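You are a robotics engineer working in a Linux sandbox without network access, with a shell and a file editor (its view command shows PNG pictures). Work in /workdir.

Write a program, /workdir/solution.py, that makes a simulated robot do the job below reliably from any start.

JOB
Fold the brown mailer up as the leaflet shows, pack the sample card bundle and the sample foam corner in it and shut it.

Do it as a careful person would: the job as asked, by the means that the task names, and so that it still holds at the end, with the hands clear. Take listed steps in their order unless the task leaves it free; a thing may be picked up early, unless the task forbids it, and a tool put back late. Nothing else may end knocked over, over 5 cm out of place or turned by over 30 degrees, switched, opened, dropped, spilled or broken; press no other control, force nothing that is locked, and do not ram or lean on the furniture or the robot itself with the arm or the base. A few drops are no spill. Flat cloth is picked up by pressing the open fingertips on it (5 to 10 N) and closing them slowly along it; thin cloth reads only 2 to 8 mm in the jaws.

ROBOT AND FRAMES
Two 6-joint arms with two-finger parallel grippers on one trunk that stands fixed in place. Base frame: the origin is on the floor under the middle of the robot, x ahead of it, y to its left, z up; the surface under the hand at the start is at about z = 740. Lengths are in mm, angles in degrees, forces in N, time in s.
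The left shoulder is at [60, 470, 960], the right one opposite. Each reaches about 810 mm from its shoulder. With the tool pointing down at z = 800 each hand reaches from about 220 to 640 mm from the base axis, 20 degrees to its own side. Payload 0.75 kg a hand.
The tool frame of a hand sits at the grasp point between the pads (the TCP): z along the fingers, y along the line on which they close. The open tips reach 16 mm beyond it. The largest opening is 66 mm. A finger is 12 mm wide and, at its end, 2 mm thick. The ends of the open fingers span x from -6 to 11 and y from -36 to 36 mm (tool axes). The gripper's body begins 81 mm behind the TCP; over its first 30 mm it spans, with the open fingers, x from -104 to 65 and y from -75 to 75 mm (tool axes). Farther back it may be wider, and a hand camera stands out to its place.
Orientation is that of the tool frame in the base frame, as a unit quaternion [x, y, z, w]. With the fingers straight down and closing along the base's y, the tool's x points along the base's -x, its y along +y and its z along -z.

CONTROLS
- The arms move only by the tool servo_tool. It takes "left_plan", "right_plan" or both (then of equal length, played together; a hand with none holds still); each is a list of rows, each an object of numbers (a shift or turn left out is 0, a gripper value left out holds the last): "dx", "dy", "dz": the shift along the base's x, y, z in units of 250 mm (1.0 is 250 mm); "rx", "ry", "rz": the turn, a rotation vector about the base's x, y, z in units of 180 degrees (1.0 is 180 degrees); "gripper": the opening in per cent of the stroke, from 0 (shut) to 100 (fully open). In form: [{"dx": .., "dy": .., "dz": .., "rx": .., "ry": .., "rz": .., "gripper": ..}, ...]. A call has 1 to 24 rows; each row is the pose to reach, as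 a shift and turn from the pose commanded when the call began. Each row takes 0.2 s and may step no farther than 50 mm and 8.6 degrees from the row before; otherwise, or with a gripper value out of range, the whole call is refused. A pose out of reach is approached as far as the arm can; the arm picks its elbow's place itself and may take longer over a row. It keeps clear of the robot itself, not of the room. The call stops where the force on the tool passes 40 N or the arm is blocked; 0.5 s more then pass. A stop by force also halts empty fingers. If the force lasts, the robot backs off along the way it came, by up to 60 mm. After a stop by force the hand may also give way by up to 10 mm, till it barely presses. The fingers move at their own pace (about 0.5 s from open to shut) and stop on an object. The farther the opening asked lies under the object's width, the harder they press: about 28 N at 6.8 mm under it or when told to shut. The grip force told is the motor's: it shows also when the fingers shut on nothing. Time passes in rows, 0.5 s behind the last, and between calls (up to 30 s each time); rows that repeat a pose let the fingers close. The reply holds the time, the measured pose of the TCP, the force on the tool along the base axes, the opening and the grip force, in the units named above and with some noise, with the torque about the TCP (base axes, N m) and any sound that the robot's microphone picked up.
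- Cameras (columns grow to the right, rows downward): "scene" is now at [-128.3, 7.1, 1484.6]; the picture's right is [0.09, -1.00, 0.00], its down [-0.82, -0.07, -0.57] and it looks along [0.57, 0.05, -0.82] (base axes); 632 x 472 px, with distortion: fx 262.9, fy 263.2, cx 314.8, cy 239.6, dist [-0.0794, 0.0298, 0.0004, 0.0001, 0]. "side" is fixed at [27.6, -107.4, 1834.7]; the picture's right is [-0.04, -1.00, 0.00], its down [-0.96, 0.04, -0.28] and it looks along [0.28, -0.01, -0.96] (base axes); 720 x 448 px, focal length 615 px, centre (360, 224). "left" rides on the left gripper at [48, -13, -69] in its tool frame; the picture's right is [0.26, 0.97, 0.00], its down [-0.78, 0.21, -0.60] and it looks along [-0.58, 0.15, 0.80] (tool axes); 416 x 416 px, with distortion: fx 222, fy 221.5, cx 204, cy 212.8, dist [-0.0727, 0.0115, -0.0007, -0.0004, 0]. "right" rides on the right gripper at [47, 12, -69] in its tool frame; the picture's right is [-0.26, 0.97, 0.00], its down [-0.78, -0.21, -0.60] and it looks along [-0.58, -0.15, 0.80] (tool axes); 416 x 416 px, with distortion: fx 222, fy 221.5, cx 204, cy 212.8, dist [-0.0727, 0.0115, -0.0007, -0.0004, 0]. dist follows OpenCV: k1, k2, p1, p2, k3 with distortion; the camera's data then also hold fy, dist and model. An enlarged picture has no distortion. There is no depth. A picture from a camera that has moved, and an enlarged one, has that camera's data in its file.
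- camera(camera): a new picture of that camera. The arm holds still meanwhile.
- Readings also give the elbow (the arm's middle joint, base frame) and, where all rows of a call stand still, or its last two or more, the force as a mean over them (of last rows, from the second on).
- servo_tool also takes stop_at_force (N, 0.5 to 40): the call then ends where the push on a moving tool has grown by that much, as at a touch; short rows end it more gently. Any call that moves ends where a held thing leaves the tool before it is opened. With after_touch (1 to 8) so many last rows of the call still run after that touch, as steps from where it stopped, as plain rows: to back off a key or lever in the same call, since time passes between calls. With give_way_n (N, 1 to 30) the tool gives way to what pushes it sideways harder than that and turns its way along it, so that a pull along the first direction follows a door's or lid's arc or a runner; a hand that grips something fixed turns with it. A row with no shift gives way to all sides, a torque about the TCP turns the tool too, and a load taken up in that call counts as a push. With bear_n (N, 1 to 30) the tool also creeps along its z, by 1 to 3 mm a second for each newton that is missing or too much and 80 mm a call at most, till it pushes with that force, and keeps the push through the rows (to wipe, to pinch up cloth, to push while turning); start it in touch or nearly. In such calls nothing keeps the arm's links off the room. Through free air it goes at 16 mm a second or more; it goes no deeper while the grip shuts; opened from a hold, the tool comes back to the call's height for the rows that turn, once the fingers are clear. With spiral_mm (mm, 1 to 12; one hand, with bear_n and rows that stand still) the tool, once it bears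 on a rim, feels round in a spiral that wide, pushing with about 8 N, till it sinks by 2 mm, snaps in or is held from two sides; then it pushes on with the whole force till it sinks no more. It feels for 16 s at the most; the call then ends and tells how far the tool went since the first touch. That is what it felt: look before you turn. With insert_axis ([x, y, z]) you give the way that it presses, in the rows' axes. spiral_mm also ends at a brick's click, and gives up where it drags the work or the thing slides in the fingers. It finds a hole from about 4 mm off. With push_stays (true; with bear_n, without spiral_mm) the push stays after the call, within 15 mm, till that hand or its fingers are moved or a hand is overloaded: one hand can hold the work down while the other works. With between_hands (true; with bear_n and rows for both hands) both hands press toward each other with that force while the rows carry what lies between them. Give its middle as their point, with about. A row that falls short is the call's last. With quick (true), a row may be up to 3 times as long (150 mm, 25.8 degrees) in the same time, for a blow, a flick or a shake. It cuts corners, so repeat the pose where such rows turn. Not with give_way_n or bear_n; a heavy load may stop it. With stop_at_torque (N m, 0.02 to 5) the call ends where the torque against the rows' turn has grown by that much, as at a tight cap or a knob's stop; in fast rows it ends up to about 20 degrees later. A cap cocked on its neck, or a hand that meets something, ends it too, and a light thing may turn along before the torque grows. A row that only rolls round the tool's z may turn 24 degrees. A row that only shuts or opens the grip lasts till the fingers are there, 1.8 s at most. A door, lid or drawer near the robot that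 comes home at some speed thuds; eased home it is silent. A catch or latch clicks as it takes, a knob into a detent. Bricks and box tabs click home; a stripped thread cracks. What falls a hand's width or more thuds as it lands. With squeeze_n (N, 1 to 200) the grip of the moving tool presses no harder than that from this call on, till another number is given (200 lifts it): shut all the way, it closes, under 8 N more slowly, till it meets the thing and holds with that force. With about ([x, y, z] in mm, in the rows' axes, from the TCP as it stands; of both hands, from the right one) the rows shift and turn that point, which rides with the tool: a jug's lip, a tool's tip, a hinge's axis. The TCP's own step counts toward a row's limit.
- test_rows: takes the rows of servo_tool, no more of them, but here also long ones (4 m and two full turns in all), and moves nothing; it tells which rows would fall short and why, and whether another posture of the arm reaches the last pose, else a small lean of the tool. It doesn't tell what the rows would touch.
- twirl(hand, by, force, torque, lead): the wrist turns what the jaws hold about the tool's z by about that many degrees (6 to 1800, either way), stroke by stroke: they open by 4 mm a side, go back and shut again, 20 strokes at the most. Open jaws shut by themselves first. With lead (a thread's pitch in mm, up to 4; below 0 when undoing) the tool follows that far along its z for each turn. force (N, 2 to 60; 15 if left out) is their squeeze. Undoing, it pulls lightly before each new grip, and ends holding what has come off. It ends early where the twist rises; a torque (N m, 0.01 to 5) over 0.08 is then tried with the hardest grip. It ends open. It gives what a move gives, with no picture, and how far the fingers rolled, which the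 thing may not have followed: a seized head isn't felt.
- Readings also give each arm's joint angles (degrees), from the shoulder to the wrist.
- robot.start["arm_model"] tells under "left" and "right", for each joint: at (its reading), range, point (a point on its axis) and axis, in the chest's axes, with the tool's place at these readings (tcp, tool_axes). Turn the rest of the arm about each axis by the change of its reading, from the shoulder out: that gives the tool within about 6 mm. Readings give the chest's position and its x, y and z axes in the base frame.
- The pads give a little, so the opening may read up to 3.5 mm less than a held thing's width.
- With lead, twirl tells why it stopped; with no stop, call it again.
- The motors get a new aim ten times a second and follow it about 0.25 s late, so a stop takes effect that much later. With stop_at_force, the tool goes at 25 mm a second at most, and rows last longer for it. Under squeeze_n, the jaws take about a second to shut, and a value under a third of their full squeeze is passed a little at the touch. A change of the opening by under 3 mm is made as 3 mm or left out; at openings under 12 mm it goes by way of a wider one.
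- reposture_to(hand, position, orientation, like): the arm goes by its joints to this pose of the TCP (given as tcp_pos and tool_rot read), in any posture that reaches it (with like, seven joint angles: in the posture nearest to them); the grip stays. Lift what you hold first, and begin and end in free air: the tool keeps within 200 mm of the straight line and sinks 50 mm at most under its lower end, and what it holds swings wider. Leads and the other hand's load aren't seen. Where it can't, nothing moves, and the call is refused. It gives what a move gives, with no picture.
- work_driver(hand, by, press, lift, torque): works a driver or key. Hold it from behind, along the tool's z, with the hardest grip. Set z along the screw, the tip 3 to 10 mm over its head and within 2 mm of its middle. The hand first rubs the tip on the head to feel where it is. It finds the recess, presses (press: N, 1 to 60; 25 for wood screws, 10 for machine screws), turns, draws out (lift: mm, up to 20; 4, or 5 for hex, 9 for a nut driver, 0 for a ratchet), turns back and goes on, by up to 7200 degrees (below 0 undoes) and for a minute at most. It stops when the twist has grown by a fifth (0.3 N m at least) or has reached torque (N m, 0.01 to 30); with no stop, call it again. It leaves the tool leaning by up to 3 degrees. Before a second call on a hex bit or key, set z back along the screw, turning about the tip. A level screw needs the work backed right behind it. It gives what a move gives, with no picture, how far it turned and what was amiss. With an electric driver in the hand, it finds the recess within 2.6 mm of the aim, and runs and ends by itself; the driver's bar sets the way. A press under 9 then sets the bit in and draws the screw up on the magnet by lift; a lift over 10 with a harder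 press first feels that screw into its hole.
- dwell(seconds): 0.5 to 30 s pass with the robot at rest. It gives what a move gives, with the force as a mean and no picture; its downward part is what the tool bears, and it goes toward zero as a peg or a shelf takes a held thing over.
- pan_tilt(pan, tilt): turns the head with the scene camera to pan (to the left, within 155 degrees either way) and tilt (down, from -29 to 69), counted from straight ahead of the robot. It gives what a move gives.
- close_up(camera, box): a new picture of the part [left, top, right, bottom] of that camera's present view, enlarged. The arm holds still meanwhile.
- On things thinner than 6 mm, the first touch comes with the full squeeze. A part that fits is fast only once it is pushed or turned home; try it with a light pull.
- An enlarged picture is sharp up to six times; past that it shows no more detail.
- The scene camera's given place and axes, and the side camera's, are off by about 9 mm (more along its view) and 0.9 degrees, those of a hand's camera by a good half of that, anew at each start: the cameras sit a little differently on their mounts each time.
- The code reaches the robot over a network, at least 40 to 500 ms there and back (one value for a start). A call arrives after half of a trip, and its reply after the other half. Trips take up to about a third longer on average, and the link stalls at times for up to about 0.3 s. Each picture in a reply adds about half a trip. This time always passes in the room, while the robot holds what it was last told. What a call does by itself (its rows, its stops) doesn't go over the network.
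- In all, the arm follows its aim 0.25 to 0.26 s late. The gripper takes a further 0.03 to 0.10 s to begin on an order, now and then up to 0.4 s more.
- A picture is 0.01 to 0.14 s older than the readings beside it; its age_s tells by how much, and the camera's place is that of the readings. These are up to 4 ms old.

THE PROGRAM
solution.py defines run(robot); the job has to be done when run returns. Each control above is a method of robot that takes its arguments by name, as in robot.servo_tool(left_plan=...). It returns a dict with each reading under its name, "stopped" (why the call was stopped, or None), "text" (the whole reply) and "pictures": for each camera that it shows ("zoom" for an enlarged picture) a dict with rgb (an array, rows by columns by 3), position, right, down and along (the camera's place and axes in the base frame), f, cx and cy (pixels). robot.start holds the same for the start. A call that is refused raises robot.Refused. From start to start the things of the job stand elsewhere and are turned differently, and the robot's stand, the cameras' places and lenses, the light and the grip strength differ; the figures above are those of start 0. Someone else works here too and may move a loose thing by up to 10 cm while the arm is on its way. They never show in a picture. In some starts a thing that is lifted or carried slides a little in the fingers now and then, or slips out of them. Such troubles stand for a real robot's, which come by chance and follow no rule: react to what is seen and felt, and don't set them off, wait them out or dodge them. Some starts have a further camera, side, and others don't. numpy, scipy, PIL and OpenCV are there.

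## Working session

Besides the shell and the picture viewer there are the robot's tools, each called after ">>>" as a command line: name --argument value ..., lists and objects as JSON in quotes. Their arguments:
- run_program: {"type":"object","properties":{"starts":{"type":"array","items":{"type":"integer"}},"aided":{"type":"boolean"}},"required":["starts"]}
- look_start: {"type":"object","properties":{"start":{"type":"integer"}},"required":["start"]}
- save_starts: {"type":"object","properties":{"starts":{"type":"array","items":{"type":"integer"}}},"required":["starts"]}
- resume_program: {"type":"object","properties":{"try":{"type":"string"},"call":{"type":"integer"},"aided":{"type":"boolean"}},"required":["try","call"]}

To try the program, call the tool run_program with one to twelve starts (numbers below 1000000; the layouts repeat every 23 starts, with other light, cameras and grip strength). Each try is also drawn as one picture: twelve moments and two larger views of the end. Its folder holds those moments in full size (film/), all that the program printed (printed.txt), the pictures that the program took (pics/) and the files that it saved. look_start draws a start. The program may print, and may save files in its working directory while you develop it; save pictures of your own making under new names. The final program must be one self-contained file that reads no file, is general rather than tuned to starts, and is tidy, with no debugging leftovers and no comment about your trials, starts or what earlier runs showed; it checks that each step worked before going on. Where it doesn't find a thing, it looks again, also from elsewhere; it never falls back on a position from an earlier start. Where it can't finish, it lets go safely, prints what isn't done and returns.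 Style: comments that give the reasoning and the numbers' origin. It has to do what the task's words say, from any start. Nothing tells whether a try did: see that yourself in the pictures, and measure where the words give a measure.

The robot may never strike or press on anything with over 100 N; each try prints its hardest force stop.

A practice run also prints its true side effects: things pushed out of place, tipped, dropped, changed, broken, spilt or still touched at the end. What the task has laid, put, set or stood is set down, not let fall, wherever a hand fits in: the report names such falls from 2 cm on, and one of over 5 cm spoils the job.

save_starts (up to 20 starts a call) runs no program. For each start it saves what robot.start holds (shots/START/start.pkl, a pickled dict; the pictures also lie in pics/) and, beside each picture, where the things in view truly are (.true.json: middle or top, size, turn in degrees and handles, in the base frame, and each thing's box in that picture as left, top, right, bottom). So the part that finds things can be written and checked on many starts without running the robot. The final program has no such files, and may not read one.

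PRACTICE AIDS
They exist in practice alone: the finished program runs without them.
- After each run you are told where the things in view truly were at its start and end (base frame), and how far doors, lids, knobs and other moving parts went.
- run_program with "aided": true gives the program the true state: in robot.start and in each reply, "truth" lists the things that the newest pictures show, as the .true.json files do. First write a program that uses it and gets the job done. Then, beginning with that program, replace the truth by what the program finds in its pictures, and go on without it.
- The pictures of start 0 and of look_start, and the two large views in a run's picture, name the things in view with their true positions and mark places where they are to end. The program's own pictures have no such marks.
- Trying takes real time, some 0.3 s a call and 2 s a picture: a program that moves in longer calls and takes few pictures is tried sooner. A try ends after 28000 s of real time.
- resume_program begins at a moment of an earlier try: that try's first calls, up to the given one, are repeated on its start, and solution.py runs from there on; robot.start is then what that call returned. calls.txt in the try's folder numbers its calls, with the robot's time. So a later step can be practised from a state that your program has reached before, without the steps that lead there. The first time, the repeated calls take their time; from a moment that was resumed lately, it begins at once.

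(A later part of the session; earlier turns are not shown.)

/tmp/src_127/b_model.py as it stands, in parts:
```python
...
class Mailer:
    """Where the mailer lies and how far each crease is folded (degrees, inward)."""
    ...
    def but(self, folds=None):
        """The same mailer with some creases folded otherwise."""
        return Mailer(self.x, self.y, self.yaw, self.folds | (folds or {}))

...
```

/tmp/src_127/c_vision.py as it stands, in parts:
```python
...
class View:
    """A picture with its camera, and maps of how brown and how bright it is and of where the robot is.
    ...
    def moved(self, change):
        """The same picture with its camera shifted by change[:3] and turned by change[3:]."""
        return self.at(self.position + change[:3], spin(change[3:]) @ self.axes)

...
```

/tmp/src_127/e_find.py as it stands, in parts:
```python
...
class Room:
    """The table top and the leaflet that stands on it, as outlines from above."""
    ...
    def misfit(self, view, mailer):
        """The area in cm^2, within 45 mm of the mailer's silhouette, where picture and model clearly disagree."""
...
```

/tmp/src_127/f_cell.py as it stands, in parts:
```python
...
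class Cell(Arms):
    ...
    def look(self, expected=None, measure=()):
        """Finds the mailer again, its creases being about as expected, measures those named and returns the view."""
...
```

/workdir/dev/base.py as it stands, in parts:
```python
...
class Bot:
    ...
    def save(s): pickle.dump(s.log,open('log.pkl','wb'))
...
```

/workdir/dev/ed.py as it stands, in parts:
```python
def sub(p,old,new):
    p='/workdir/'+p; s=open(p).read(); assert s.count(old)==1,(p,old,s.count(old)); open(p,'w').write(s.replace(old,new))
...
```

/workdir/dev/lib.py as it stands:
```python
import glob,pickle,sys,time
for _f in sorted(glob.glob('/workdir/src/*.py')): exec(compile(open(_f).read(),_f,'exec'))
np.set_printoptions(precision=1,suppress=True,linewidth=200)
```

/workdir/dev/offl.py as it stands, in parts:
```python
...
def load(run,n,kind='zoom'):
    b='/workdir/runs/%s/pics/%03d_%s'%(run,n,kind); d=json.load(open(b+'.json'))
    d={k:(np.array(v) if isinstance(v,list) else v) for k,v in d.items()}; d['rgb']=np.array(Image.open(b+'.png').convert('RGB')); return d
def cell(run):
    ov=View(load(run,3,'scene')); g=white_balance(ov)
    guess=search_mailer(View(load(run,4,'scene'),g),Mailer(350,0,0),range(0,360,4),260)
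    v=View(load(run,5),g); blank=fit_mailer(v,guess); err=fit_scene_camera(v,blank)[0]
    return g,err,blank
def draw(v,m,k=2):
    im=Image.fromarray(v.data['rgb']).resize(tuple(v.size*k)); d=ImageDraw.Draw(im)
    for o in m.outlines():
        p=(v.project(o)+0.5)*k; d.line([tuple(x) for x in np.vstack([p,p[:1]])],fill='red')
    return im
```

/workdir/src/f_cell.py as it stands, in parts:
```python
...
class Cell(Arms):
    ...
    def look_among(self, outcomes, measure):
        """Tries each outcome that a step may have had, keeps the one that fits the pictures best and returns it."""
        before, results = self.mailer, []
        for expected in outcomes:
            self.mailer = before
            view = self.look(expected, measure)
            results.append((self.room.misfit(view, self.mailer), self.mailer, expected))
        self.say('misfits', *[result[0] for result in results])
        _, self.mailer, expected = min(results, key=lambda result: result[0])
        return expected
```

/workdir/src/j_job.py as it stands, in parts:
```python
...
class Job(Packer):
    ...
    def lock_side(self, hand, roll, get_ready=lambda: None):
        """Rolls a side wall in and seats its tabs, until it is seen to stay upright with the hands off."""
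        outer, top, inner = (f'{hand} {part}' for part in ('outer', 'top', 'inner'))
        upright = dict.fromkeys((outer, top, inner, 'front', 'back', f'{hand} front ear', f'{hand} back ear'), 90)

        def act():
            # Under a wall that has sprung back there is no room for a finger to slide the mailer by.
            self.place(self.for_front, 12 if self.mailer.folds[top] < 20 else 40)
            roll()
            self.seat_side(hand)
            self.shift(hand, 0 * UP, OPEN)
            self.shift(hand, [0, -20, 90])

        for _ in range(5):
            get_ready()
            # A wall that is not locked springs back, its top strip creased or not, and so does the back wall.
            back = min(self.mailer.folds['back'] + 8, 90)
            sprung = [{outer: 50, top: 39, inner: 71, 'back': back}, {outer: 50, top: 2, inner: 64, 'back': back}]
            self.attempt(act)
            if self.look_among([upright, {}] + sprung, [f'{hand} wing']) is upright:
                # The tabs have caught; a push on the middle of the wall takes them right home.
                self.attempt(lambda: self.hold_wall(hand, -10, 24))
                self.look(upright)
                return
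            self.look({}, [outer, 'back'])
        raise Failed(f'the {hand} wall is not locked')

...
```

View /workdir/v/chk612b.png

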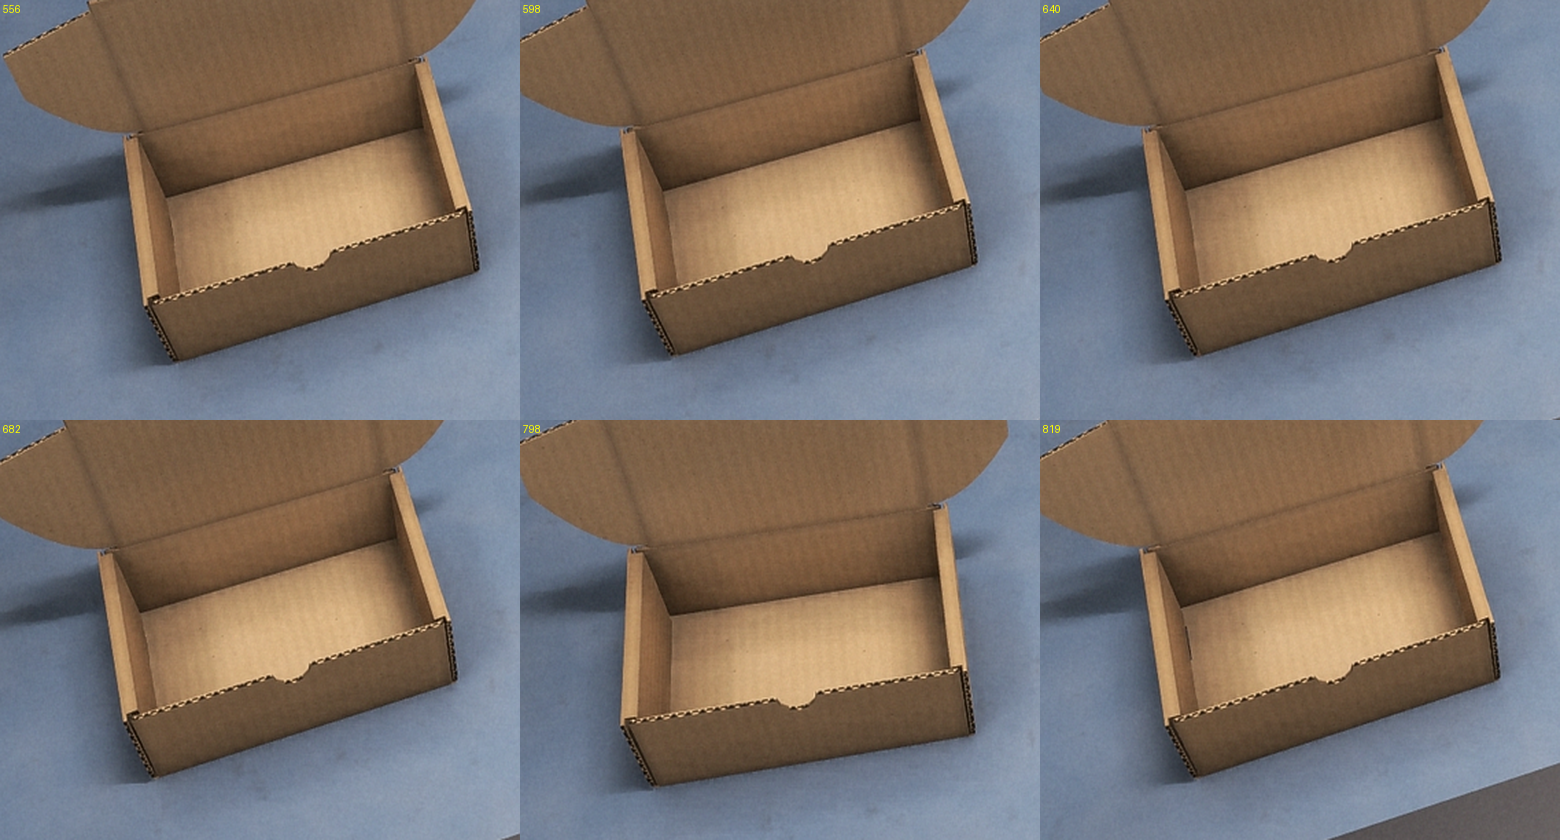

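```bash
cd /workdir; cat dev/offl.py | head -70; sed -n 82,148p src/e_find.py; sed -n 1,66p src/c_vision.py; cat runs/128_start612/pics/556_zoom.json | head -c 900
```

```text
"""Offline views of a run of the built program."""
from lib import *
import json
from PIL import Image, ImageDraw
def load(run,n,kind='zoom'):
    b='/workdir/runs/%s/pics/%03d_%s'%(run,n,kind); d=json.load(open(b+'.json'))
    d={k:(np.array(v) if isinstance(v,list) else v) for k,v in d.items()}; d['rgb']=np.array(Image.open(b+'.png').convert('RGB')); return d
def cell(run):
    ov=View(load(run,3,'scene')); g=white_balance(ov)
    guess=search_mailer(View(load(run,4,'scene'),g),Mailer(350,0,0),range(0,360,4),260)
    v=View(load(run,5),g); blank=fit_mailer(v,guess); err=fit_scene_camera(v,blank)[0]
    return g,err,blank
def draw(v,m,k=2):
    im=Image.fromarray(v.data['rgb']).resize(tuple(v.size*k)); d=ImageDraw.Draw(im)
    for o in m.outlines():
        p=(v.project(o)+0.5)*k; d.line([tuple(x) for x in np.vstack([p,p[:1]])],fill='red')
    return im


def hull_of(mask, least):
    """Convex outline, as rows and columns, of those patches of a map that have at least so many cells."""
    patches = cv2.findContours(cv2.morphologyEx(mask.astype(np.uint8), cv2.MORPH_OPEN, np.ones((3, 3), np.uint8)),
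                               cv2.RETR_EXTERNAL, cv2.CHAIN_APPROX_SIMPLE)[0]
    patches = [patch for patch in patches if cv2.contourArea(patch) > least]
    return cv2.convexHull(np.vstack(patches))[:, 0, ::-1].copy() if patches else np.zeros((1, 2), np.int32)


def depth_in(outline, points):
    """How far each point lies inside a polygon (below zero: outside)."""
    outline, points = np.asarray(outline, np.float32), np.atleast_2d(points)[:, :2]
    return np.array([cv2.pointPolygonTest(outline, (float(x), float(y)), True) for x, y in points])


# The gripper's rail, its two cameras, the wrist and the roots of the fingers, each as the least and the greatest
# corner of a box in the tool frame.
HAND_BOXES = np.array([[(-25, -77, -110), (25, 77, -81)], [(30, -30, -105), (68, 30, -62)],
                       [(-104, -23, -150), (-25, 23, -95)], [(-30, -30, -220), (30, 30, -110)],
                       [(-18, -20, -81), (23, 20, -30)]], float)
HAND_CORNERS = np.array([corner for box in HAND_BOXES for corner in itertools.product(*box.T)])


def off_hand(way, points):
    """Least distance of some points from the body of a hand."""
    local = ((points - way.p) @ way.R)[:, None]
    return np.linalg.norm(np.maximum(HAND_BOXES[:, 0] - local, local - HAND_BOXES[:, 1]).clip(0), axis=2).min()


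class Room:
    """The table top and the leaflet that stands on it, as outlines from above."""

    def __init__(self, view, blank):
        cell, origin = 5.0, np.array([180.0, -800.0])
        xs, ys = origin[0] + cell * np.arange(160), origin[1] + cell * np.arange(320)
        brown, robot = table_map(view, view.brown, xs, ys), table_map(view, view.robot, xs, ys)
        blue = brown < 0.55 * TABLE_TINT
        table = cv2.boxPoints(cv2.minAreaRect(hull_of(blue, 400)))
        bare = cv2.fillConvexPoly(np.zeros(blue.shape, np.uint8), np.int32(table[:, ::-1]), 1)
        for outline in blank.outlines():
            corners = (outline[:, :2] - origin) / cell
            cv2.fillPoly(bare, [np.int32(corners[:, ::-1].round())], 0)
        # The leaflet is what covers the table without being blue or brown and is larger than the foam corner.
        white = (cv2.erode(bare, np.ones((9, 9))) > 0) & (np.abs(brown - 0.035) < 0.06) & (robot < 0.5)
        self.table, self.leaflet = origin + cell * table, origin + cell * hull_of(white & (xs > 250)[:, None], 250)

    def off_leaflet(self, points):
        """Distance of points from the leaflet, which leans back by a fifth of its height."""
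        points = np.atleast_2d(points)
        away = points[:, :2] / np.linalg.norm(points[:, :2], axis=1, keepdims=True)
        return -depth_in(self.leaflet, points[:, :2] - 0.2 * points[:, 2:] * away).max()

    def clearance(self, way):
        """How far a hand stays from the leaflet and from the robot's deck."""
        corners = way.p + HAND_CORNERS @ way.R.T
        return min(self.off_leaflet(corners), (corners[:, ::2] - [DECK_X, DECK_Z]).max(1).min())

    def misfit(self, view, mailer):
        """The area in cm^2, within 45 mm of the mailer's silhouette, where picture and model clearly disagree."""
        scale, shape = view.scale(mailer), view.covered(mailer.outlines())
        table, leaflet = (view.covered([outline @ np.eye(2, 3)]) for outline in (self.table, self.leaflet))
        outside, inside = (cv2.distanceTransform(mask, cv2.DIST_L2, 3) / scale for mask in (1 - shape, shape))
        extra = (outside > 5) & (outside < 45) & (table > leaflet) & (view.brown > 0.09)
        missing = (inside > 5) & (view.brown < 0.5 * TABLE_TINT)
        return ((extra | missing) & (view.robot < 0.1)).sum() / (10 * scale) ** 2

# ---------------------------------------------------------------- pictures
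class View:
    """A picture with its camera, and maps of how brown and how bright it is and of where the robot is.

    Brown is red less blue over the brightness, which a shadow hardly changes: it is 0.14 on the board, 0 on grey and
    white, and -0.08 on the blue table top. The thresholds on it lie between these.
    """

    def __init__(self, picture, gains=(1, 1, 1)):
        self.data = picture
        self.position = picture['position'] - TABLE
        self.axes = Rotation.from_matrix(np.c_[picture['right'], picture['down'], picture['along']]).as_matrix()
        self.rgb = cv2.GaussianBlur(picture['rgb'] * np.float32(gains), (0, 0), 0.7)
        self.size = np.array(self.rgb.shape[1::-1])
        self.bright = self.rgb.sum(2)
        self.brown = (self.rgb[..., 0] - self.rgb[..., 2]) / (self.bright + 60)
        # The robot is black or dark grey, while board and table keep their tint in a shadow.
        dark = (self.bright < 130) | ((self.bright < 260) & (np.ptp(self.rgb, axis=2) < 0.04 * self.bright + 3))
        dark &= (self.brown > -0.045) & (self.brown < 0.07)
        kernel = np.ones((5, 5), np.uint8)
        wide = cv2.morphologyEx(dark.astype(np.uint8), cv2.MORPH_OPEN, kernel)      # thin dark lines are edges
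        self.robot = cv2.dilate(wide, kernel).astype(np.float32)

    def at(self, position, axes):
        """The same picture with its camera in another pose."""
        view = object.__new__(View)
        view.__dict__.update(self.__dict__, position=position, axes=axes)
        return view

    def moved(self, change):
        """The same picture with its camera shifted by change[:3] and turned by change[3:]."""
        return self.at(self.position + change[:3], spin(change[3:]) @ self.axes)

    def project(self, points):
        """Pixels of points in the room, by OpenCV's lens model."""
        d = (np.asarray(points, float) - self.position) @ self.axes
        depth = np.maximum(d[..., 2], 0.4 * np.linalg.norm(d, axis=-1))     # keeps what is behind out of the picture
        x, y = d[..., 0] / depth, d[..., 1] / depth
        if 'dist' in self.data:
            k1, k2, p1, p2, k3 = self.data['dist']
            r2 = x * x + y * y
            gain = 1 + r2 * (k1 + r2 * (k2 + r2 * k3))
            x, y = (x * gain + 2 * p1 * x * y + p2 * (r2 + 2 * x * x),
                    y * gain + 2 * p2 * x * y + p1 * (r2 + 2 * y * y))
        f = self.data['f']
        return np.stack([self.data['cx'] + f * x, self.data['cy'] + self.data.get('fy', f) * y], -1)

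    def scale(self, mailer):
        """Pixels per mm at the mailer."""
        return self.data['f'] / np.linalg.norm(self.position - mailer.world([0, 0, 0]))

    def evidence(self):
        """+1 where the picture is brown, -1 where it is not, and 0 on the robot."""
        return np.clip((self.brown - 0.06) / 0.05, -1, 1) * (1 - self.robot)

    def covered(self, outlines):
        """The pixels that some polygons in the room cover."""
        mask = np.zeros(self.brown.shape, np.uint8)
        for points in outlines:
            cv2.fillPoly(mask, [np.int32(self.project(points).round())], 1)
        return mask

    def inside(self, pixels):
        return ((pixels > 2) & (pixels < self.size - 3)).all(-1)


{"position": [-130.0, -26.6, 1487.5], "right": [-0.3265, -0.9452, 0.0], "down": [-0.7578, 0.2618, -0.5977], "along": [0.5649, -0.1952, -0.8017], "f": 1009.0, "cx": 611.9, "cy": 215.0, "age_s": 0.032}
```

```bash
cd /workdir; cat src/g_hands.py | sed -n 60,129p; sed -n 17,92p src/h_fold.py; sed -n 195,296p src/d_arm.py
```

```text
            if not self.arm[hand].synced:
                self.reposture(hand, goal.p, goal.R)

    def shift(self, hand, by, opening=None, **options):
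        """Ends any push and moves straight from where the hand is."""
        arm = self.arm[hand]
        p, R = arm.pose()
        arm.wanted, arm.trim = arm.q, np.zeros(3)
        return self.go(hand, Way(p + self.mailer.axes @ by, R, opening), **options)

    def rest(self, *hands):
        """An upturned wrist has to pass through its singular place, which only the robot's own joint move can do."""
        upright = {hand: Way(REST[hand], DOWN) for hand in hands if self.arm[hand].q[4] > 0}
        if upright:
            self.swing(**upright)
        for hand in hands:
            if np.linalg.norm(self.arm[hand].pose()[0] - REST[hand]) > 8:
                self.reposture(hand, REST[hand], DOWN)

    def settle(self, hand, way, within=0.8):
        """Goes to a pose in free air and trims the aim until the fingertips stand over it."""
        arm = self.arm[hand]
        for attempt in range(4):
            self.go(hand, way, free=attempt == 0)
            p, R = arm.pose()
            miss = (way.p + way.R @ TIP - p - R @ TIP) * [1, 1, 0]
            if np.abs(miss).max() < within:
                break
            arm.trim = arm.trim + miss

    def follow(self, hand, *ways, step=9, give=20):
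        """A slow move against a light load: what the soft arm lags behind is added to its aim, up to give mm."""
        arm = self.arm[hand]
        for way in ways:
            for _ in range(3):
                self.touch(hand, way, step=step, turn=6)
                p, R = arm.pose()
                miss = way.p + way.R @ TIP - p - R @ TIP
                arm.trim = arm.trim + 0.7 * miss
                arm.trim *= give / max(give, np.linalg.norm(arm.trim))
                if np.linalg.norm(miss) < 3.5:
                    break

    def press(self, hand, way):
        """Comes down on a surface, lets the lagging arm catch up, and bears on it."""
        return self.touch(hand, *[Way(way.p, way.R, way.opening)] * 2, way, step=4)

    def hold(self, hand, point, R, force=20):
        """Pins the mailer to the table with the shut fingertips; 20 N hold it against the creases' few newtons."""
        point = np.array([*point, 2 * BOARD][:3])
        self.swing(**{hand: self.way(point - 50 * R[:, 2] + 75 * UP, R, 0)})
        self.go(hand, self.way(point + 12 * UP, R))
        self.press(hand, self.way(point, R, push=-force * UP))
        self.confirm()

    def confirm(self):
        """Someone may have moved the mailer while the hand was on its way; once it is pinned, it stays."""
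        before = self.mailer
        view = self.close_up(before.world([[x, y, 0] for x in (-260, 260) for y in (-130, 300)]))
        found = search_mailer(view, before, range(-24, 25, 4), 120)
        self.say('confirm', found.off(before)) if found.off(before) > 9 else 0
        if found.off(before) > 18:                   # two of the search's steps of 4 degrees
            self.mailer = found
            raise Moved('the mailer keeps being moved')

    def let_go(self, hand):
        """Lifts a hand that bears on the mailer, and draws it back along its fingers."""
        self.shift(hand, 12 * UP, step=6, free=False)
        back = -self.mailer.axes.T @ self.arm[hand].pose()[1][:, 2]
        self.shift(hand, 50 * back + 65 * UP)
class Folder(Hands):
    """The single folding moves. Each begins and ends in free air unless it says that it holds something."""

    def handles(self, goal):
        """For each hand a spot and an orientation to slide the mailer by: easy here and at the goal, and far apart."""
        folds, ends, options = self.mailer.folds, (self.mailer, goal), []
        for hand, s in SIDE.items():
            # A spot will do as long as the creases named with it are still flat.
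            spots = ((30, 15, []), (70, 15, [f'{hand} front ear', f'{hand} back ear']),
                     (125, -15, [f'{hand} outer']), (125, 35, [f'{hand} outer']),
                     (195, 0, [f'{hand} outer', f'{hand} inner']),
                     (115, 85, ['back']), (60, 88, ['back']), (55, 170, ['back']))
            leaning = [aim([0.1, 0.45 * s, -1], camera) for camera in ([0, -s, 0], [-1, 0, 0])]
            choices = [((s * x, y, 5), R) for x, y, creases in spots
                       if all(abs(folds[name]) < 8 for name in creases) for R in leaning]
            if self.mailer.rolled(hand):
                choices = [((s * 75, -24, 65), self.mailer.axes @ flank(hand))]
            options.append([(self.comfort(hand, [self.handle_way(m, *choice, -10) for m in ends], ends), choice)
                            for choice in choices])

        def merit(pair):
            """The hands need 120 mm between them, and the farther apart they are, the better they turn the mailer."""
            (left_margin, left), (right_margin, right) = pair
            apart = min((m.world(left[0]) - m.world(right[0]))[1] for m in ends)
            margins = np.array([left_margin, right_margin, (apart - 120) / 2])
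            return (np.minimum(margins, 10) + 2 * np.minimum(margins, 0)).sum() + 0.04 * min(apart, 260)

        return [choice for _, choice in max(itertools.product(*options), key=merit)]

    def handle_way(self, mailer, spot, R, lift=0, push=(0, 0, 0)):
        """A hand on a double wall turns with the mailer; a fingertip on a flat panel need not."""
        if spot[2] > 5:
            R = yawed(mailer.yaw - self.mailer.yaw) @ R
        return Way(mailer.world(spot) + lift * UP - R @ TIP, R, 0, push)

    def drag(self, goal):
        """Slides the mailer toward a place with both hands, turning it by 40 degrees at most, and looks at it."""
        start = self.mailer
        goal = start.toward(goal, min(1, 40 / max(abs(wrap(goal.yaw - start.yaw)), 1)))
        handles = dict(zip(HANDS, self.handles(goal)))
        self.say('drag', *[h[0] for h in handles.values()])

        def at(hand, mailer, lift=0, push=(0, 0, 0)):
            return self.handle_way(mailer, *handles[hand], lift, push)

        self.swing(**{hand: at(hand, start, 105) for hand in HANDS})
        self.move({hand: [at(hand, start, 11)] for hand in HANDS})
        for hand in HANDS:
            self.press(hand, at(hand, start, 0, -13 * UP))
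        along = {hand: at(hand, goal).p - at(hand, start).p for hand in HANDS}
        parts = np.linspace(0, 1, 2 + int(max(map(np.linalg.norm, along.values())) / 9))[1:]
        # The soft arms are led by the 3 N that the sliding takes under a push of 13 N.
        push = {hand: 3 * way / max(np.linalg.norm(way), 15) - 13 * UP for hand, way in along.items()}
        self.move({hand: [at(hand, start.toward(goal, part), 0, push[hand]) for part in parts] for hand in HANDS},
                  free=False)
        for hand in HANDS:
            self.shift(hand, 15 * UP, step=6, free=False)
        self.move({hand: [at(hand, goal, 105)] for hand in HANDS})
        self.rest(*HANDS)
        self.mailer = goal
        self.look()

    def place(self, goal, within=12):
        """Slides the mailer until it is near a place; after a pull that fell short, the next one aims beyond it."""
        target = goal
        for _ in range(6):
            now = self.mailer
            if now.off(goal) < within:
                return
            if now.off(goal) < 20 and now.off(target) < 20:
                target = Mailer(goal.x + (target.x - now.x) / 2, goal.y + (target.y - now.y) / 2, goal.yaw)
            self.drag(target)
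        if self.mailer.off(goal) > 2 * within:
            raise Failed('the mailer could not be slid into place')

    def grip_at(self, crease, outward, camera):
    def reset(self, moving):
        """An overload resets the commands of both arms; returns what makes a still hand take up its push again."""
        still = {hand: [(arm.command, None)] * 2 for hand, arm in self.arm.items() if hand not in moving}
        for arm in self.arm.values():
            arm.command, arm.synced = arm.q - arm.lag(arm.q, 0), False
        return still

    def play(self, commands, carrying=False, **options):
        """Sends lists of (joint command, opening); returns False if the robot was stopped on the way."""
        moving = list(commands)
        if any(arm.push_lost() for arm in self.arm.values()):
            self.say('PUSH LOST')
            commands = commands | self.reset(moving)
        while True:
            plans, done = self.rows(commands)
            reply = self.take(self.robot.servo_tool(**plans, **options))
            stopped, short = reply['stopped'], re.search(r'(left|right) hand out of reach.*', reply['text'])
            row = re.search(r'row (\d+)', stopped or (short[0] if short else ''))
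            count = max(1, done[min(int(row[1]), len(done)) - 1] if row else done[-1])
            for hand, path in commands.items():
                arm = self.arm[hand]
                for command, opening in path[:count]:
                    arm.command, arm.opening = command, arm.opening if opening is None else opening
                    arm.trail.append((arm.command, arm.opening))
            if short and not stopped:
                # The robot ends a call at a row that it cannot reach, and its command is then a little off ours.
                self.say('SHORT', short[0][50:])
                for hand in moving:
                    arm = self.arm[hand]
                    arm.wanted, arm.synced = arm.q, arm.synced and hand != short[1]
                self.stopped = short[0]
                return False
            if not stopped and count >= max(map(len, commands.values())):
                return True
            commands = {hand: path[count:] or path[-1:] for hand, path in commands.items()}
            if not stopped:
                continue
            still = self.reset(moving)
            commands |= still
            # A panel that slides along the fingers is also reported as a lost load; that is no reason to stop.
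            if carrying or 'left the tool' not in stopped:
                for hand in moving:
                    self.arm[hand].wanted, self.arm[hand].push = self.arm[hand].q, np.zeros(3)
                if still:
                    self.play(still)
                self.stopped = stopped
                return False

    def move(self, ways, step=40, turn=7, free=True, steady=False, **options):
        """Moves hands through lists of Ways, in rows of step mm and turn degrees; False if it was stopped.

        free says that nothing is touched, and steady that the arm is to stand still while the fingers move.
        """
        commands, ends = {}, {}
        for hand, way in ways.items():
            arm, commands[hand] = self.arm[hand], []
            q, heading, push, travel = arm.wanted, arm.heading, arm.push, np.zeros(6)
            last, goal = arm.pose(q), q + arm.lead(q, push)
            for point in way:
                p, next_push = point.p + arm.trim, point.push
                # A push grows by 4 N a row at most, so that the lagging arm lands softly.
                poses = between(last, (p, point.R), step, turn, np.ceil(np.abs(next_push - push).max() / 4))
                for pose, force in zip(poses, np.linspace(push, next_push, len(poses) + 1)[1:]):
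                    q = arm.solve(*pose, q)
                    if q is None:
                        raise Blocked(f'the {hand} arm does not reach {np.round(pose[0] + TABLE)}')
                    change = q + arm.lead(q, force) - goal
                    goal = goal + change
                    # The lead against friction changes sides gradually, so that a joint at rest is not shaken.
                    heading = heading if steady else np.clip(heading + change / np.radians(0.08), -1, 1)
                    travel = np.where(travel * change >= 0, travel, 0) + change
                    commands[hand].append((goal - arm.lag(q, heading), point.opening))
                last, push = (p, point.R), next_push
            ends[hand] = q, heading, push, travel
        self.order.sort(key=lambda hand: hand not in ways)
        if not self.play(commands, **options):
            self.patience -= 1
            if self.patience < 0:
                raise Blocked(f'the {self.order[0]} hand is blocked')
            return False
        for hand, (q, heading, push, travel) in ends.items():
            arm = self.arm[hand]
            arm.wanted, arm.heading, arm.push = q, heading, push
            if free and arm.synced and not push.any():
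                # Only a joint that has run clear of its sticking range tells anything about its lag.
                arm.learn(np.abs(travel) > np.radians(0.7))
        return True

    def retreat(self):
        """Takes the hands back into free air the way they came, first the one that moved last.

        Jaws that have been open do not shut again on the way, or they might carry the mailer off.
        """
        for hand in self.order:
            arm = self.arm[hand]
            if len(arm.trail) > 1:
                places = np.array([arm.pose(q + arm.lag(q, 0))[0] for q, _ in arm.trail])
                here = np.linalg.norm(places - arm.pose()[0], axis=1).argmin()
                commands, openings = zip(*arm.trail[here::-1])
                openings = np.maximum(openings, np.minimum(np.maximum.accumulate(openings), 20))
                self.play({hand: list(zip(commands, openings))}, squeeze_n=200)
                arm.wanted, arm.push, arm.trail = arm.q, np.zeros(3), []
```

```bash
cd /workdir/dev; cat > t90.py <<'E'
from offl import *
run='128_start612'
g,err,blank=cell(run)
print(blank.x,blank.y,blank.yaw)
class Fake(Cell):
    def __init__(s,run):
        s.run=run; s.gains,s.scene_error,blank=cell(run)
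        s.room=Room(View(load(run,61,'scene'),s.gains).moved(s.scene_error),blank)
    def close_up(s,points): return View(load(s.run,s.n),s.gains).moved(s.scene_error)
    def scene(s): return s.close_up(None)
    def say(s,*a): print('   ',*[round(x,1) if isinstance(x,float) else x for x in a])
c=Fake(run)
base={k:90 for k in ['front','back','right outer','right top','right inner','right front ear','right back ear','left front ear','left back ear']}
base|={'left outer':32,'left inner':14,'lid':0,'back':88}
hand='left'
outer, top, inner = (f'{hand} {part}' for part in ('outer', 'top', 'inner'))
upright = dict.fromkeys((outer, top, inner, 'front', 'back', f'{hand} front ear', f'{hand} back ear'), 90)
sprung = [{outer: 50, top: 39, inner: 71, 'back': 90}, {outer: 50, top: 2, inner: 64, 'back': 90}]
c.mailer=Mailer(390,10,-90,base); c.n=510
c.look({'left outer':0},[])
print(c.mailer.x,c.mailer.y,c.mailer.yaw)
c.mailer=c.mailer.but({'left outer':32})
ims=[]
for n in (556,598,640,682,798):
    if n==798:
        c.n=758; c.look()
    before=c.mailer; res=[]
    for k,e in enumerate([upright,{}]+sprung):
        c.mailer=before; c.n=n+k
        v=c.look(e,['left wing']); m=c.mailer
        res.append((c.room.misfit(v,m),m))
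        print(n,k,round(res[-1][0],2),round(m.x),round(m.y),round(m.yaw,1),{a:round(m.folds[a]) for a in (outer,top,inner,'back','lid','flap','left wing')})
        if n in (556,598): ims.append(draw(v,m,1))
    c.mailer=min(res,key=lambda r:r[0])[1]
    if n!=798:
        c.n=n+4; c.look({}, [outer,'back']); print('  then',{a:round(c.mailer.folds[a]) for a in (outer,top,inner,'back')})
W,H=ims[0].size
im=Image.new('RGB',(W*4,H*2))
for i,a in enumerate(ims): im.paste(a,((i%4)*W,(i//4)*H))
im.resize((1680,627)).save('/workdir/v/t90.png')
E
PYTHONPATH=.:$PYTHONPATH python3 t90.py; sed -n 470,540p ../runs/128_start612/calls.txt | awk '{printf "%s:%s:%s ",$1,$2,$4}'
```

```text
342.73140723076614 -114.71600589789618 -121.30396801370969
381.62814274121996 22.327061692363692 -91.53666448152825
556 0 50.52 380 23 -90.6 {'left outer': 90, 'left top': 90, 'left inner': 90, 'back': 90, 'lid': -10, 'flap': 5, 'left wing': 100}
556 1 115.57 380 21 -90.5 {'left outer': 32, 'left top': 0, 'left inner': 14, 'back': 91, 'lid': -2, 'flap': 2, 'left wing': -3}
556 2 45.33 380 21 -90.5 {'left outer': 50, 'left top': 39, 'left inner': 71, 'back': 90, 'lid': -2, 'flap': 2, 'left wing': -3}
556 3 43.81 380 21 -90.5 {'left outer': 50, 'left top': 2, 'left inner': 64, 'back': 91, 'lid': -2, 'flap': 2, 'left wing': -3}
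  then {'left outer': 89, 'left top': 2, 'left inner': 64, 'back': 91}
598 0 0.0 378 21 -90.5 {'left outer': 90, 'left top': 90, 'left inner': 90, 'back': 90, 'lid': -2, 'flap': 2, 'left wing': 0}
598 1 0.0 378 19 -90.5 {'left outer': 89, 'left top': 2, 'left inner': 64, 'back': 91, 'lid': -2, 'flap': 2, 'left wing': -4}
598 2 45.83 378 19 -90.5 {'left outer': 50, 'left top': 39, 'left inner': 71, 'back': 91, 'lid': -2, 'flap': 2, 'left wing': -4}
598 3 43.98 378 19 -90.5 {'left outer': 50, 'left top': 2, 'left inner': 64, 'back': 91, 'lid': -2, 'flap': 2, 'left wing': -4}
  then {'left outer': 87, 'left top': 90, 'left inner': 90, 'back': 92}
640 0 0.0 376 17 -90.2 {'left outer': 90, 'left top': 90, 'left inner': 90, 'back': 90, 'lid': -2, 'flap': 2, 'left wing': -4}
640 1 0.0 376 16 -90.3 {'left outer': 87, 'left top': 90, 'left inner': 90, 'back': 92, 'lid': -2, 'flap': 2, 'left wing': -4}
640 2 45.71 376 16 -90.2 {'left outer': 50, 'left top': 39, 'left inner': 71, 'back': 91, 'lid': -1, 'flap': 2, 'left wing': -3}
640 3 43.96 376 16 -90.2 {'left outer': 50, 'left top': 2, 'left inner': 64, 'back': 91, 'lid': -2, 'flap': 2, 'left wing': -3}
  then {'left outer': 87, 'left top': 90, 'left inner': 90, 'back': 92}
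682 0 0.0 374 15 -89.6 {'left outer': 90, 'left top': 90, 'left inner': 90, 'back': 90, 'lid': -2, 'flap': 2, 'left wing': 0}
682 1 0.0 374 13 -89.6 {'left outer': 87, 'left top': 90, 'left inner': 90, 'back': 92, 'lid': -2, 'flap': 2, 'left wing': -4}
682 2 45.75 374 14 -89.5 {'left outer': 50, 'left top': 39, 'left inner': 71, 'back': 91, 'lid': -2, 'flap': 2, 'left wing': -4}
682 3 44.33 374 14 -89.5 {'left outer': 50, 'left top': 2, 'left inner': 64, 'back': 91, 'lid': -3, 'flap': 2, 'left wing': -4}
  then {'left outer': 87, 'left top': 90, 'left inner': 90, 'back': 92}
798 0 0.0 392 17 -98.9 {'left outer': 90, 'left top': 90, 'left inner': 90, 'back': 90, 'lid': -2, 'flap': 2, 'left wing': -4}
798 1 11.19 391 14 -98.9 {'left outer': 87, 'left top': 90, 'left inner': 90, 'back': 92, 'lid': -2, 'flap': 2, 'left wing': -4}
798 2 41.76 392 15 -98.8 {'left outer': 50, 'left top': 39, 'left inner': 71, 'back': 90, 'lid': -4, 'flap': 1, 'left wing': -2}
798 3 39.78 392 15 -98.8 {'left outer': 50, 'left top': 2, 'left inner': 64, 'back': 91, 'lid': -5, 'flap': 1, 'left wing': -2}
470:1050.7:servo_tool 471:1053.0:servo_tool 472:1054.8:servo_tool 473:1060.7:servo_tool 474:1066.4:servo_tool 475:1071.1:servo_tool 476:1072.6:servo_tool 477:1078.4:servo_tool 478:1081.6:servo_tool 479:1083.9:servo_tool 480:1086.6:servo_tool 481:1088.8:servo_tool 482:1090.3:servo_tool 483:1091.9:servo_tool 484:1093.8:dwell 485:1096.4:reposture_to 486:1098.7:servo_tool 487:1100.9:servo_tool 488:1102.6:servo_tool 489:1104.1:servo_tool 490:1105.7:servo_tool 491:1107.2:servo_tool 492:1108.9:servo_tool 493:1111.2:servo_tool 494:1113.1:servo_tool 495:1114.7:servo_tool 496:1116.3:servo_tool 497:1122.1:servo_tool 498:1124.5:servo_tool 499:1127.7:reposture_to 500:1128.1:close_up 501:1129.5:close_up 502:1130.8:close_up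 503:1132.2:close_up 504:1133.7:close_up 505:1141.5:servo_tool 506:1143.7:servo_tool 507:1145.2:servo_tool 508:1148.2:servo_tool 509:1148.6:close_up 510:1154.7:servo_tool 511:1157.9:servo_tool 512:1159.5:servo_tool 513:1165.3:servo_tool 514:1168.4:servo_tool 515:1170.7:servo_tool 516:1173.5:servo_tool 517:1175.6:servo_tool 518:1177.1:servo_tool 519:1178.4:servo_tool 520:1181.0:reposture_to 521:1183.4:servo_tool 522:1185.5:servo_tool 523:1187.3:servo_tool 524:1188.8:servo_tool 525:1190.3:servo_tool 526:1191.9:servo_tool 527:1193.6:servo_tool 528:1194.8:servo_tool 529:1195.9:servo_tool 530:1197.4:servo_tool 531:1198.7:servo_tool 532:1200.0:servo_tool 533:1201.9:servo_tool 534:1203.5:servo_tool 535:1205.1:servo_tool 536:1210.9:servo_tool 537:1213.3:servo_tool 538:1214.5:reposture_to 539:1217.7:reposture_to 540:1218.1:close_up 
```

```bash
cd /workdir; for d in runs/127_* runs/128_*; do echo "$(basename $d) $(tail -1 $d/calls.txt | awk '{print $1,$2}') zooms=$(ls $d/pics | grep -c 'zoom.png') scenes=$(ls $d/pics | grep -c 'scene.png') dwell=$(grep -c dwell $d/calls.txt)"; done; cat dev/go.py | head -120; cat dev/lib.py
```

```text
127_start600 726 1314.7 zooms=75 scenes=11 dwell=3
127_start601 736 1423.3 zooms=72 scenes=10 dwell=0
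127_start602 747 1341.8 zooms=72 scenes=8 dwell=2
127_start603 760 1379.7 zooms=76 scenes=12 dwell=7
127_start604 721 1332.0 zooms=73 scenes=9 dwell=2
127_start605 723 1322.3 zooms=74 scenes=9 dwell=2
127_start606 716 1305.6 zooms=71 scenes=9 dwell=2
127_start607 759 1419.5 zooms=76 scenes=9 dwell=5
127_start608 731 1488.1 zooms=75 scenes=10 dwell=1
127_start609 712 1386.9 zooms=74 scenes=10 dwell=1
127_start610 763 1444.3 zooms=78 scenes=12 dwell=0
127_start611 710 1599.3 zooms=70 scenes=11 dwell=0
128_start612 967 2141.4 zooms=108 scenes=14 dwell=1
128_start613 762 1477.8 zooms=82 scenes=11 dwell=0
128_start614 717 1431.1 zooms=74 scenes=9 dwell=1
128_start615 661 1453.8 zooms=64 scenes=8 dwell=0
128_start616 738 1479.7 zooms=76 scenes=10 dwell=2
128_start617 730 1719.0 zooms=73 scenes=10 dwell=0
128_start618 730 1326.2 zooms=69 scenes=8 dwell=3
128_start619 739 1322.0 zooms=71 scenes=8 dwell=1
128_start620 718 1499.5 zooms=72 scenes=9 dwell=5
128_start621 712 1495.2 zooms=69 scenes=9 dwell=2
128_start622 705 1479.4 zooms=68 scenes=8 dwell=1
128_start731417 750 1384.0 zooms=81 scenes=9 dwell=6
from devjob import *
from coll import *
import traceback
def go(robot,ck=None,first=None,last=None,cheat=True,notes=True,setup=None):
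    if ck: ck='/workdir/runs/%s/ck_%s.pkl'%tuple(ck.split(':'))
    j=begin(robot,Job,ck); D=getattr(j,'dry',0); j.cheat=cheat
    out=sys.stdout
    if not D: sys.stdout=open('notes.txt','w',buffering=1)
    if not notes: j.note=lambda t:0; j.foot=lambda h,t:0
    if D:
        st=int(os.environ.get('ST',12)); watch(j,os.environ.get('PAN','') or False)
        L=glob.glob('/workdir/runs/084_start%d/log.pkl'%st)
        if L: p=[p for k,p in pickle.load(open(L[0],'rb')) if p['tag']=='all'][0]; v=View(p).moved(p['scene_error'])
        else: v=View(pickle.load(open('/workdir/shots/%d/start.pkl'%st,'rb'))['pictures']['scene'])
        v=View(v.data,white_balance(v)).at(v.position,v.axes); m0=search_mailer(v,Mailer(350,0,0),range(0,360,4),260)
        j.room=Room(v,m0); T={n:find_thing(v,n,np.array([450,0,0]),(230,540)) for n in PACKING}
        if not ck: j.mailer=m0
        j.confirm=lambda:0; j.look_among=lambda o,m:(j.look(o[0]),o[0])[1]; j.is_flush=lambda v:True; j.survey_lid=lambda e:drysurvey(j,e); j.find=lambda n:T[n]; j.hand_view=lambda h:0; j.holds=lambda n:True; j.say=lambda *a:(a[0] in('park','load','TROUBLE','slide')) and say(j,*a)
        import lib; lib.find_thing=lambda v,n,*a,**k:T[n]
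        sd=j.set_down
        def set_down(t,*a): T[t.name]=t; return sd(t,*a)
        j.set_down=set_down
    if setup: setup(j)
    S=[(n,f) for n,_,f in j.steps()]; names=[n for n,_ in S]
    if ck and not first: first=names[names.index(ck.split('ck_')[1][:-4])+1]
    try:
        for n,f in S[names.index(first or 'cal'):names.index(last or 'shut')+1]:
            f(); check(j,n)
            if D: print('==',n)
            if n=='shut': print('DONE',file=out)
    except Failed as e: print('FAILED',e); print('FAILED',e,file=out); D or j.back_off()
    except Exception: traceback.print_exc(file=out)
    finally: sys.stdout=out; end(j)
    return j
def drysurvey(j,e):
    j.swing(right=j.way([265, -10, 300], aim([-0.15, 0, -1], [1, 0, 0]), OPEN)); j.rest('right'); f=dict(e)
    if e.get('left wing',0)>90: f['flap']=64
    if not e: f.update(lid=4,flap=30)
    if 'flap' in e:
        j.nshut=getattr(j,'nshut',0)+1; f.update([{},dict(lid=45,flap=30),dict(lid=78,flap=92),dict(lid=90)][j.nshut])
    j.mailer=j.mailer.but(f); print('survey',f)
def guard(j):
    f=j.fold_front_ear
    def g(h):
        f(h); v=tf(j,'front',(0,-70,30),100); print('   front after ear',v,tf.__globals__['fs'](tfolds(j.robot.truth)))
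        if v<74 or tfolds(j.robot.truth).get(h+' front ear',90)<60: raise Failed('front %.0f'%v)
    if not getattr(j,'dry',0): j.fold_front_ear=g
def pick_ck(robot,cks):
    """Chooses among checkpoints 'try:ck' the one whose joint readings fit robot.start."""
    def dist(c):
        r=pickle.load(open('/workdir/runs/%s/ck_%s.pkl'%tuple(c.split(':')),'rb'))['reply']
        return sum(np.abs(np.array(r[h+'_joint angles'])-robot.start[h+'_joint angles']).sum() for h in HANDS)+abs(r['time']-robot.start['time'])/10
    return min(cks,key=dist)
def multi(robot,jobs,**k):
    c=pick_ck(robot,list(jobs)); print('ck',c); return go(robot,c,*jobs[c],cheat=False,**k)
import glob,pickle,sys,time
for _f in sorted(glob.glob('/workdir/src/*.py')): exec(compile(open(_f).read(),_f,'exec'))
np.set_printoptions(precision=1,suppress=True,linewidth=200)
```

View /workdir/v/t90.png

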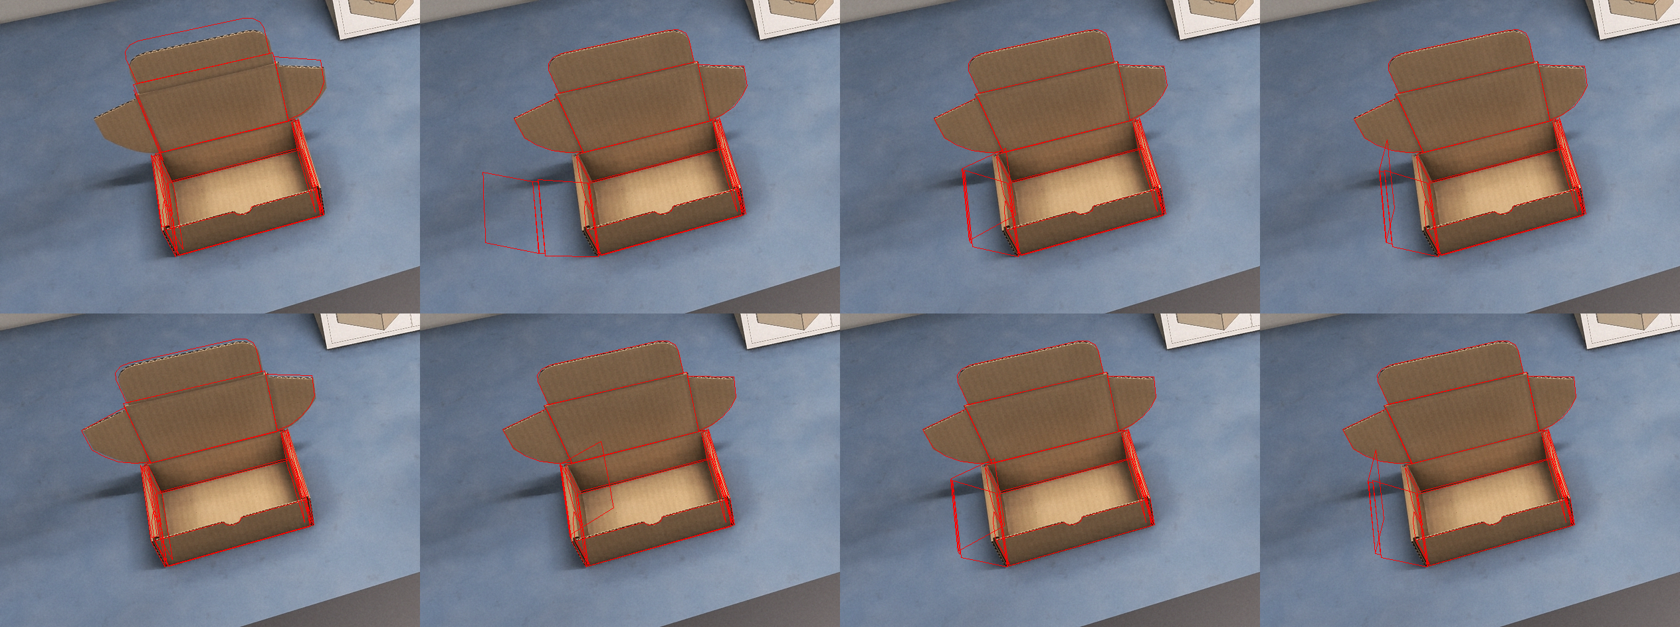

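```bash
cd /workdir/dev; cat ed.py; cat > /tmp/e1.py <<'E'
from ed import *
sub('f_cell', '''        """Tries each outcome that a step may have had, keeps the one that fits the pictures best and returns it."""
        before, results = self.mailer, []
        for expected in outcomes:
            self.mailer = before
            view = self.look(expected, measure)
            results.append((self.room.misfit(view, self.mailer), self.mailer, expected))
        self.say('misfits', *[result[0] for result in results])
        _, self.mailer, expected = min(results, key=lambda result: result[0])
        return expected
''', '''        """Fits each outcome that a step may have had and keeps the best fit; returns whether it is the first one."""
        before, fits = self.mailer, []
        for expected in outcomes:
            self.mailer = before
            view = self.look(expected, measure)
            fits.append((self.room.misfit(view, self.mailer), view, self.mailer))
        self.say('misfits', *[fit[0] for fit in fits])
        least, view, self.mailer = min(fits, key=lambda fit: fit[0])
        if least == fits[0][0]:
            return True
        # The first outcome may have lost only by a poor fit of the lid, so it is also tried on the best fit.
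        # 3 cm^2 allow for a blurred outline; a side wall that has sprung back makes ten times as much.
        hoped = self.mailer.but(outcomes[0])
        if self.room.misfit(view, hoped) > least + 3:
            return False
        self.mailer = hoped
        return True
''')
sub('j_job', "[f'{hand} wing']) is upright:", "[f'{hand} wing']):")
E
PYTHONPATH=.:$PYTHONPATH python3 /tmp/e1.py; sed -i 's/j.look_among=lambda o,m:(j.look(o\[0\]),o\[0\])\[1\]/j.look_among=lambda o,m:(j.look(o[0]),True)[1]/' go.py; grep -n look_among ../src/* go.py | cut -c1-160
cd /workdir; grep -l misfits runs/*/notes.txt | wc -l; grep -h misfits runs/1[0-2]*/notes.txt | cut -c1-80 | head -70; ls runs | grep -E '^12[0-6]' | tr '\n' ' '
```

```text
def sub(p,old,new):
    p='/workdir/'+p; s=open(p).read(); assert s.count(old)==1,(p,old,s.count(old)); open(p,'w').write(s.replace(old,new))
def span(p,a,b,new):
    p='/workdir/'+p; s=open(p).read(); i=s.index(a); k=s.index(b,i) if b else len(s); open(p,'w').write(s[:i]+new+s[k:])
A,B,C,D,E,F,G,H,I,J=['src/'+n+'.py' for n in 'a_geom b_model c_vision d_arm e_find f_cell g_hands h_fold i_pack j_job'.split()]
../src/f_cell.py:164:    def look_among(self, outcomes, measure):
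../src/j_job.py:164:            if self.look_among([upright, {}] + sprung, [f'{hand} wing']) is upright:
go.py:18:        j.confirm=lambda:0; j.look_among=lambda o,m:(j.look(o[0]),True)[1]; j.is_flush=lambda v:True; j.survey_lid=lambda e:drysurvey(j,e); j.find=lamb
59
    misfits 1.87 125.46 47.18 44.82
    misfits 2.33 108.79 37.3 38.78
    misfits 0.07 189.35 66.99 39.52
    misfits 0.0 93.82 37.32 35.29
    misfits 53.64 67.13 4.89 4.66
    misfits 0.39 125.3 44.47 41.71
    misfits 0.32 97.92 35.88 36.64
    misfits 0.08 155.66 40.61 163.1
    misfits 0.0 119.54 46.41 43.72
    misfits 56.66 64.64 0.0 2.88
    misfits 66.17 0.0 0.0 2.86
    misfits 42.33 0.0 0.0 2.7
    misfits 55.31 55.23 3.97 2.51
    misfits 61.82 3.47 1.4 3.99
    misfits 96.79 1.78 1.83 4.1
    misfits 1.69 124.82 58.37 52.73
    misfits 2.44 108.31 45.03 42.67
    misfits 121.39 53.4 3.73 3.1
    misfits 97.78 3.05 0.67 3.6
    misfits 67.64 0.92 0.82 4.04
    misfits 0.29 148.83 127.3 60.71
    misfits 0.0 97.36 38.14 36.75
    misfits 0.19 183.55 42.74 39.54
    misfits 0.0 98.57 39.06 37.01
    misfits 0.08 160.86 42.92 40.34
    misfits 0.0 102.31 33.35 33.69
    misfits 153.76 56.74 0.19 3.06
    misfits 36.82 0.18 0.15 2.51
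    misfits 131.84 0.18 0.19 2.38
    misfits 0.11 192.43 142.6 163.37
    misfits 0.0 103.14 40.44 38.52
    misfits 0.18 140.26 158.71 71.58
    misfits 0.0 97.24 37.5 36.23
    misfits 0.05 159.74 39.16 153.44
    misfits 0.0 105.73 40.63 39.31
    misfits 0.06 205.13 40.53 179.36
    misfits 0.0 111.09 43.41 40.65
    misfits 0.19 182.11 136.44 62.75
    misfits 0.0 98.94 37.9 36.75
    misfits 0.06 211.72 167.74 160.03
    misfits 0.0 113.6 33.73 35.53
    misfits 0.11 194.92 143.13 169.27
    misfits 0.0 100.93 34.71 34.3
    misfits 0.0 181.23 68.15 165.63
    misfits 0.0 107.22 44.61 42.13
    misfits 0.11 151.92 44.51 145.29
    misfits 0.0 101.33 32.97 34.89
    misfits 0.07 137.82 44.55 71.75
    misfits 0.08 105.05 41.63 40.22
    misfits 0.0 184.3 161.51 169.85
    misfits 0.0 101.82 29.94 30.24
    misfits 0.17 187.35 38.78 152.39
    misfits 0.0 111.77 32.98 33.53
    misfits 0.21 192.03 111.44 62.88
    misfits 0.0 107.65 42.68 41.31
    misfits 0.0 164.53 65.61 63.56
    misfits 42.41 24.87 49.56 44.64
    misfits 51.83 39.37 45.18 42.03
    misfits 177.59 94.05 43.14 44.17
    misfits 71.9 64.22 0.4 3.08
    misfits 0.26 54.4 45.57 50.76
    misfits 0.02 94.96 37.56 35.97
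    misfits 0.0 156.83 152.04 161.83
    misfits 16.11 119.28 46.12 44.5
    misfits 0.0 137.91 44.51 75.58
    misfits 7.7 102.94 40.5 38.14
    misfits 124.57 54.06 0.08 2.4
    misfits 129.25 0.32 0.47 2.83
    misfits 1.05 142.52 39.88 153.3
    misfits 0.92 107.18 40.91 39.6
120_start392 120_start395 120_start397 120_start398 120_start400 120_start401 120_start404 120_start405 120_start407 120_start409 120_start410 120_start412 121_start405 122_start405 123_start0 123_start398 123_start400 123_start401 123_start405 123_start407 124_start506 124_start508 124_start509 124_start511 124_start514 124_start515 124_start518 124_start520 124_start521 124_start523 124_start526 124_start528 125_start405 125_start506 125_start511 125_start514 126_start16 126_start18 126_start405 Traceback (most recent call last):
  File "/tmp/e1.py", line 2, in <module>
    sub('f_cell', '''        """Tries each outcome that a step may have had, keeps the one that fits the pictures best and returns it."""
    ~~~^^^^^^^^^^^^^^^^^^^^^^^^^^^^^^^^^^^^^^^^^^^^^^^^^^^^^^^^^^^^^^^^^^^^^^^^^^^^^^^^^^^^^^^^^^^^^^^^^^^^^^^^^^^^^^^^^^^^^^^^^^^^^^^^^^
            before, results = self.mailer, []
            ^^^^^^^^^^^^^^^^^^^^^^^^^^^^^^^^^
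    ...<23 lines>...
            return True
            ^^^^^^^^^^^
    ''')
    ^^^^
  File "/workdir/dev/ed.py", line 2, in sub
    p='/workdir/'+p; s=open(p).read(); assert s.count(old)==1,(p,old,s.count(old)); open(p,'w').write(s.replace(old,new))
                       ~~~~^^^
FileNotFoundError: [Errno 2] No such file or directory: '/workdir/f_cell'
```

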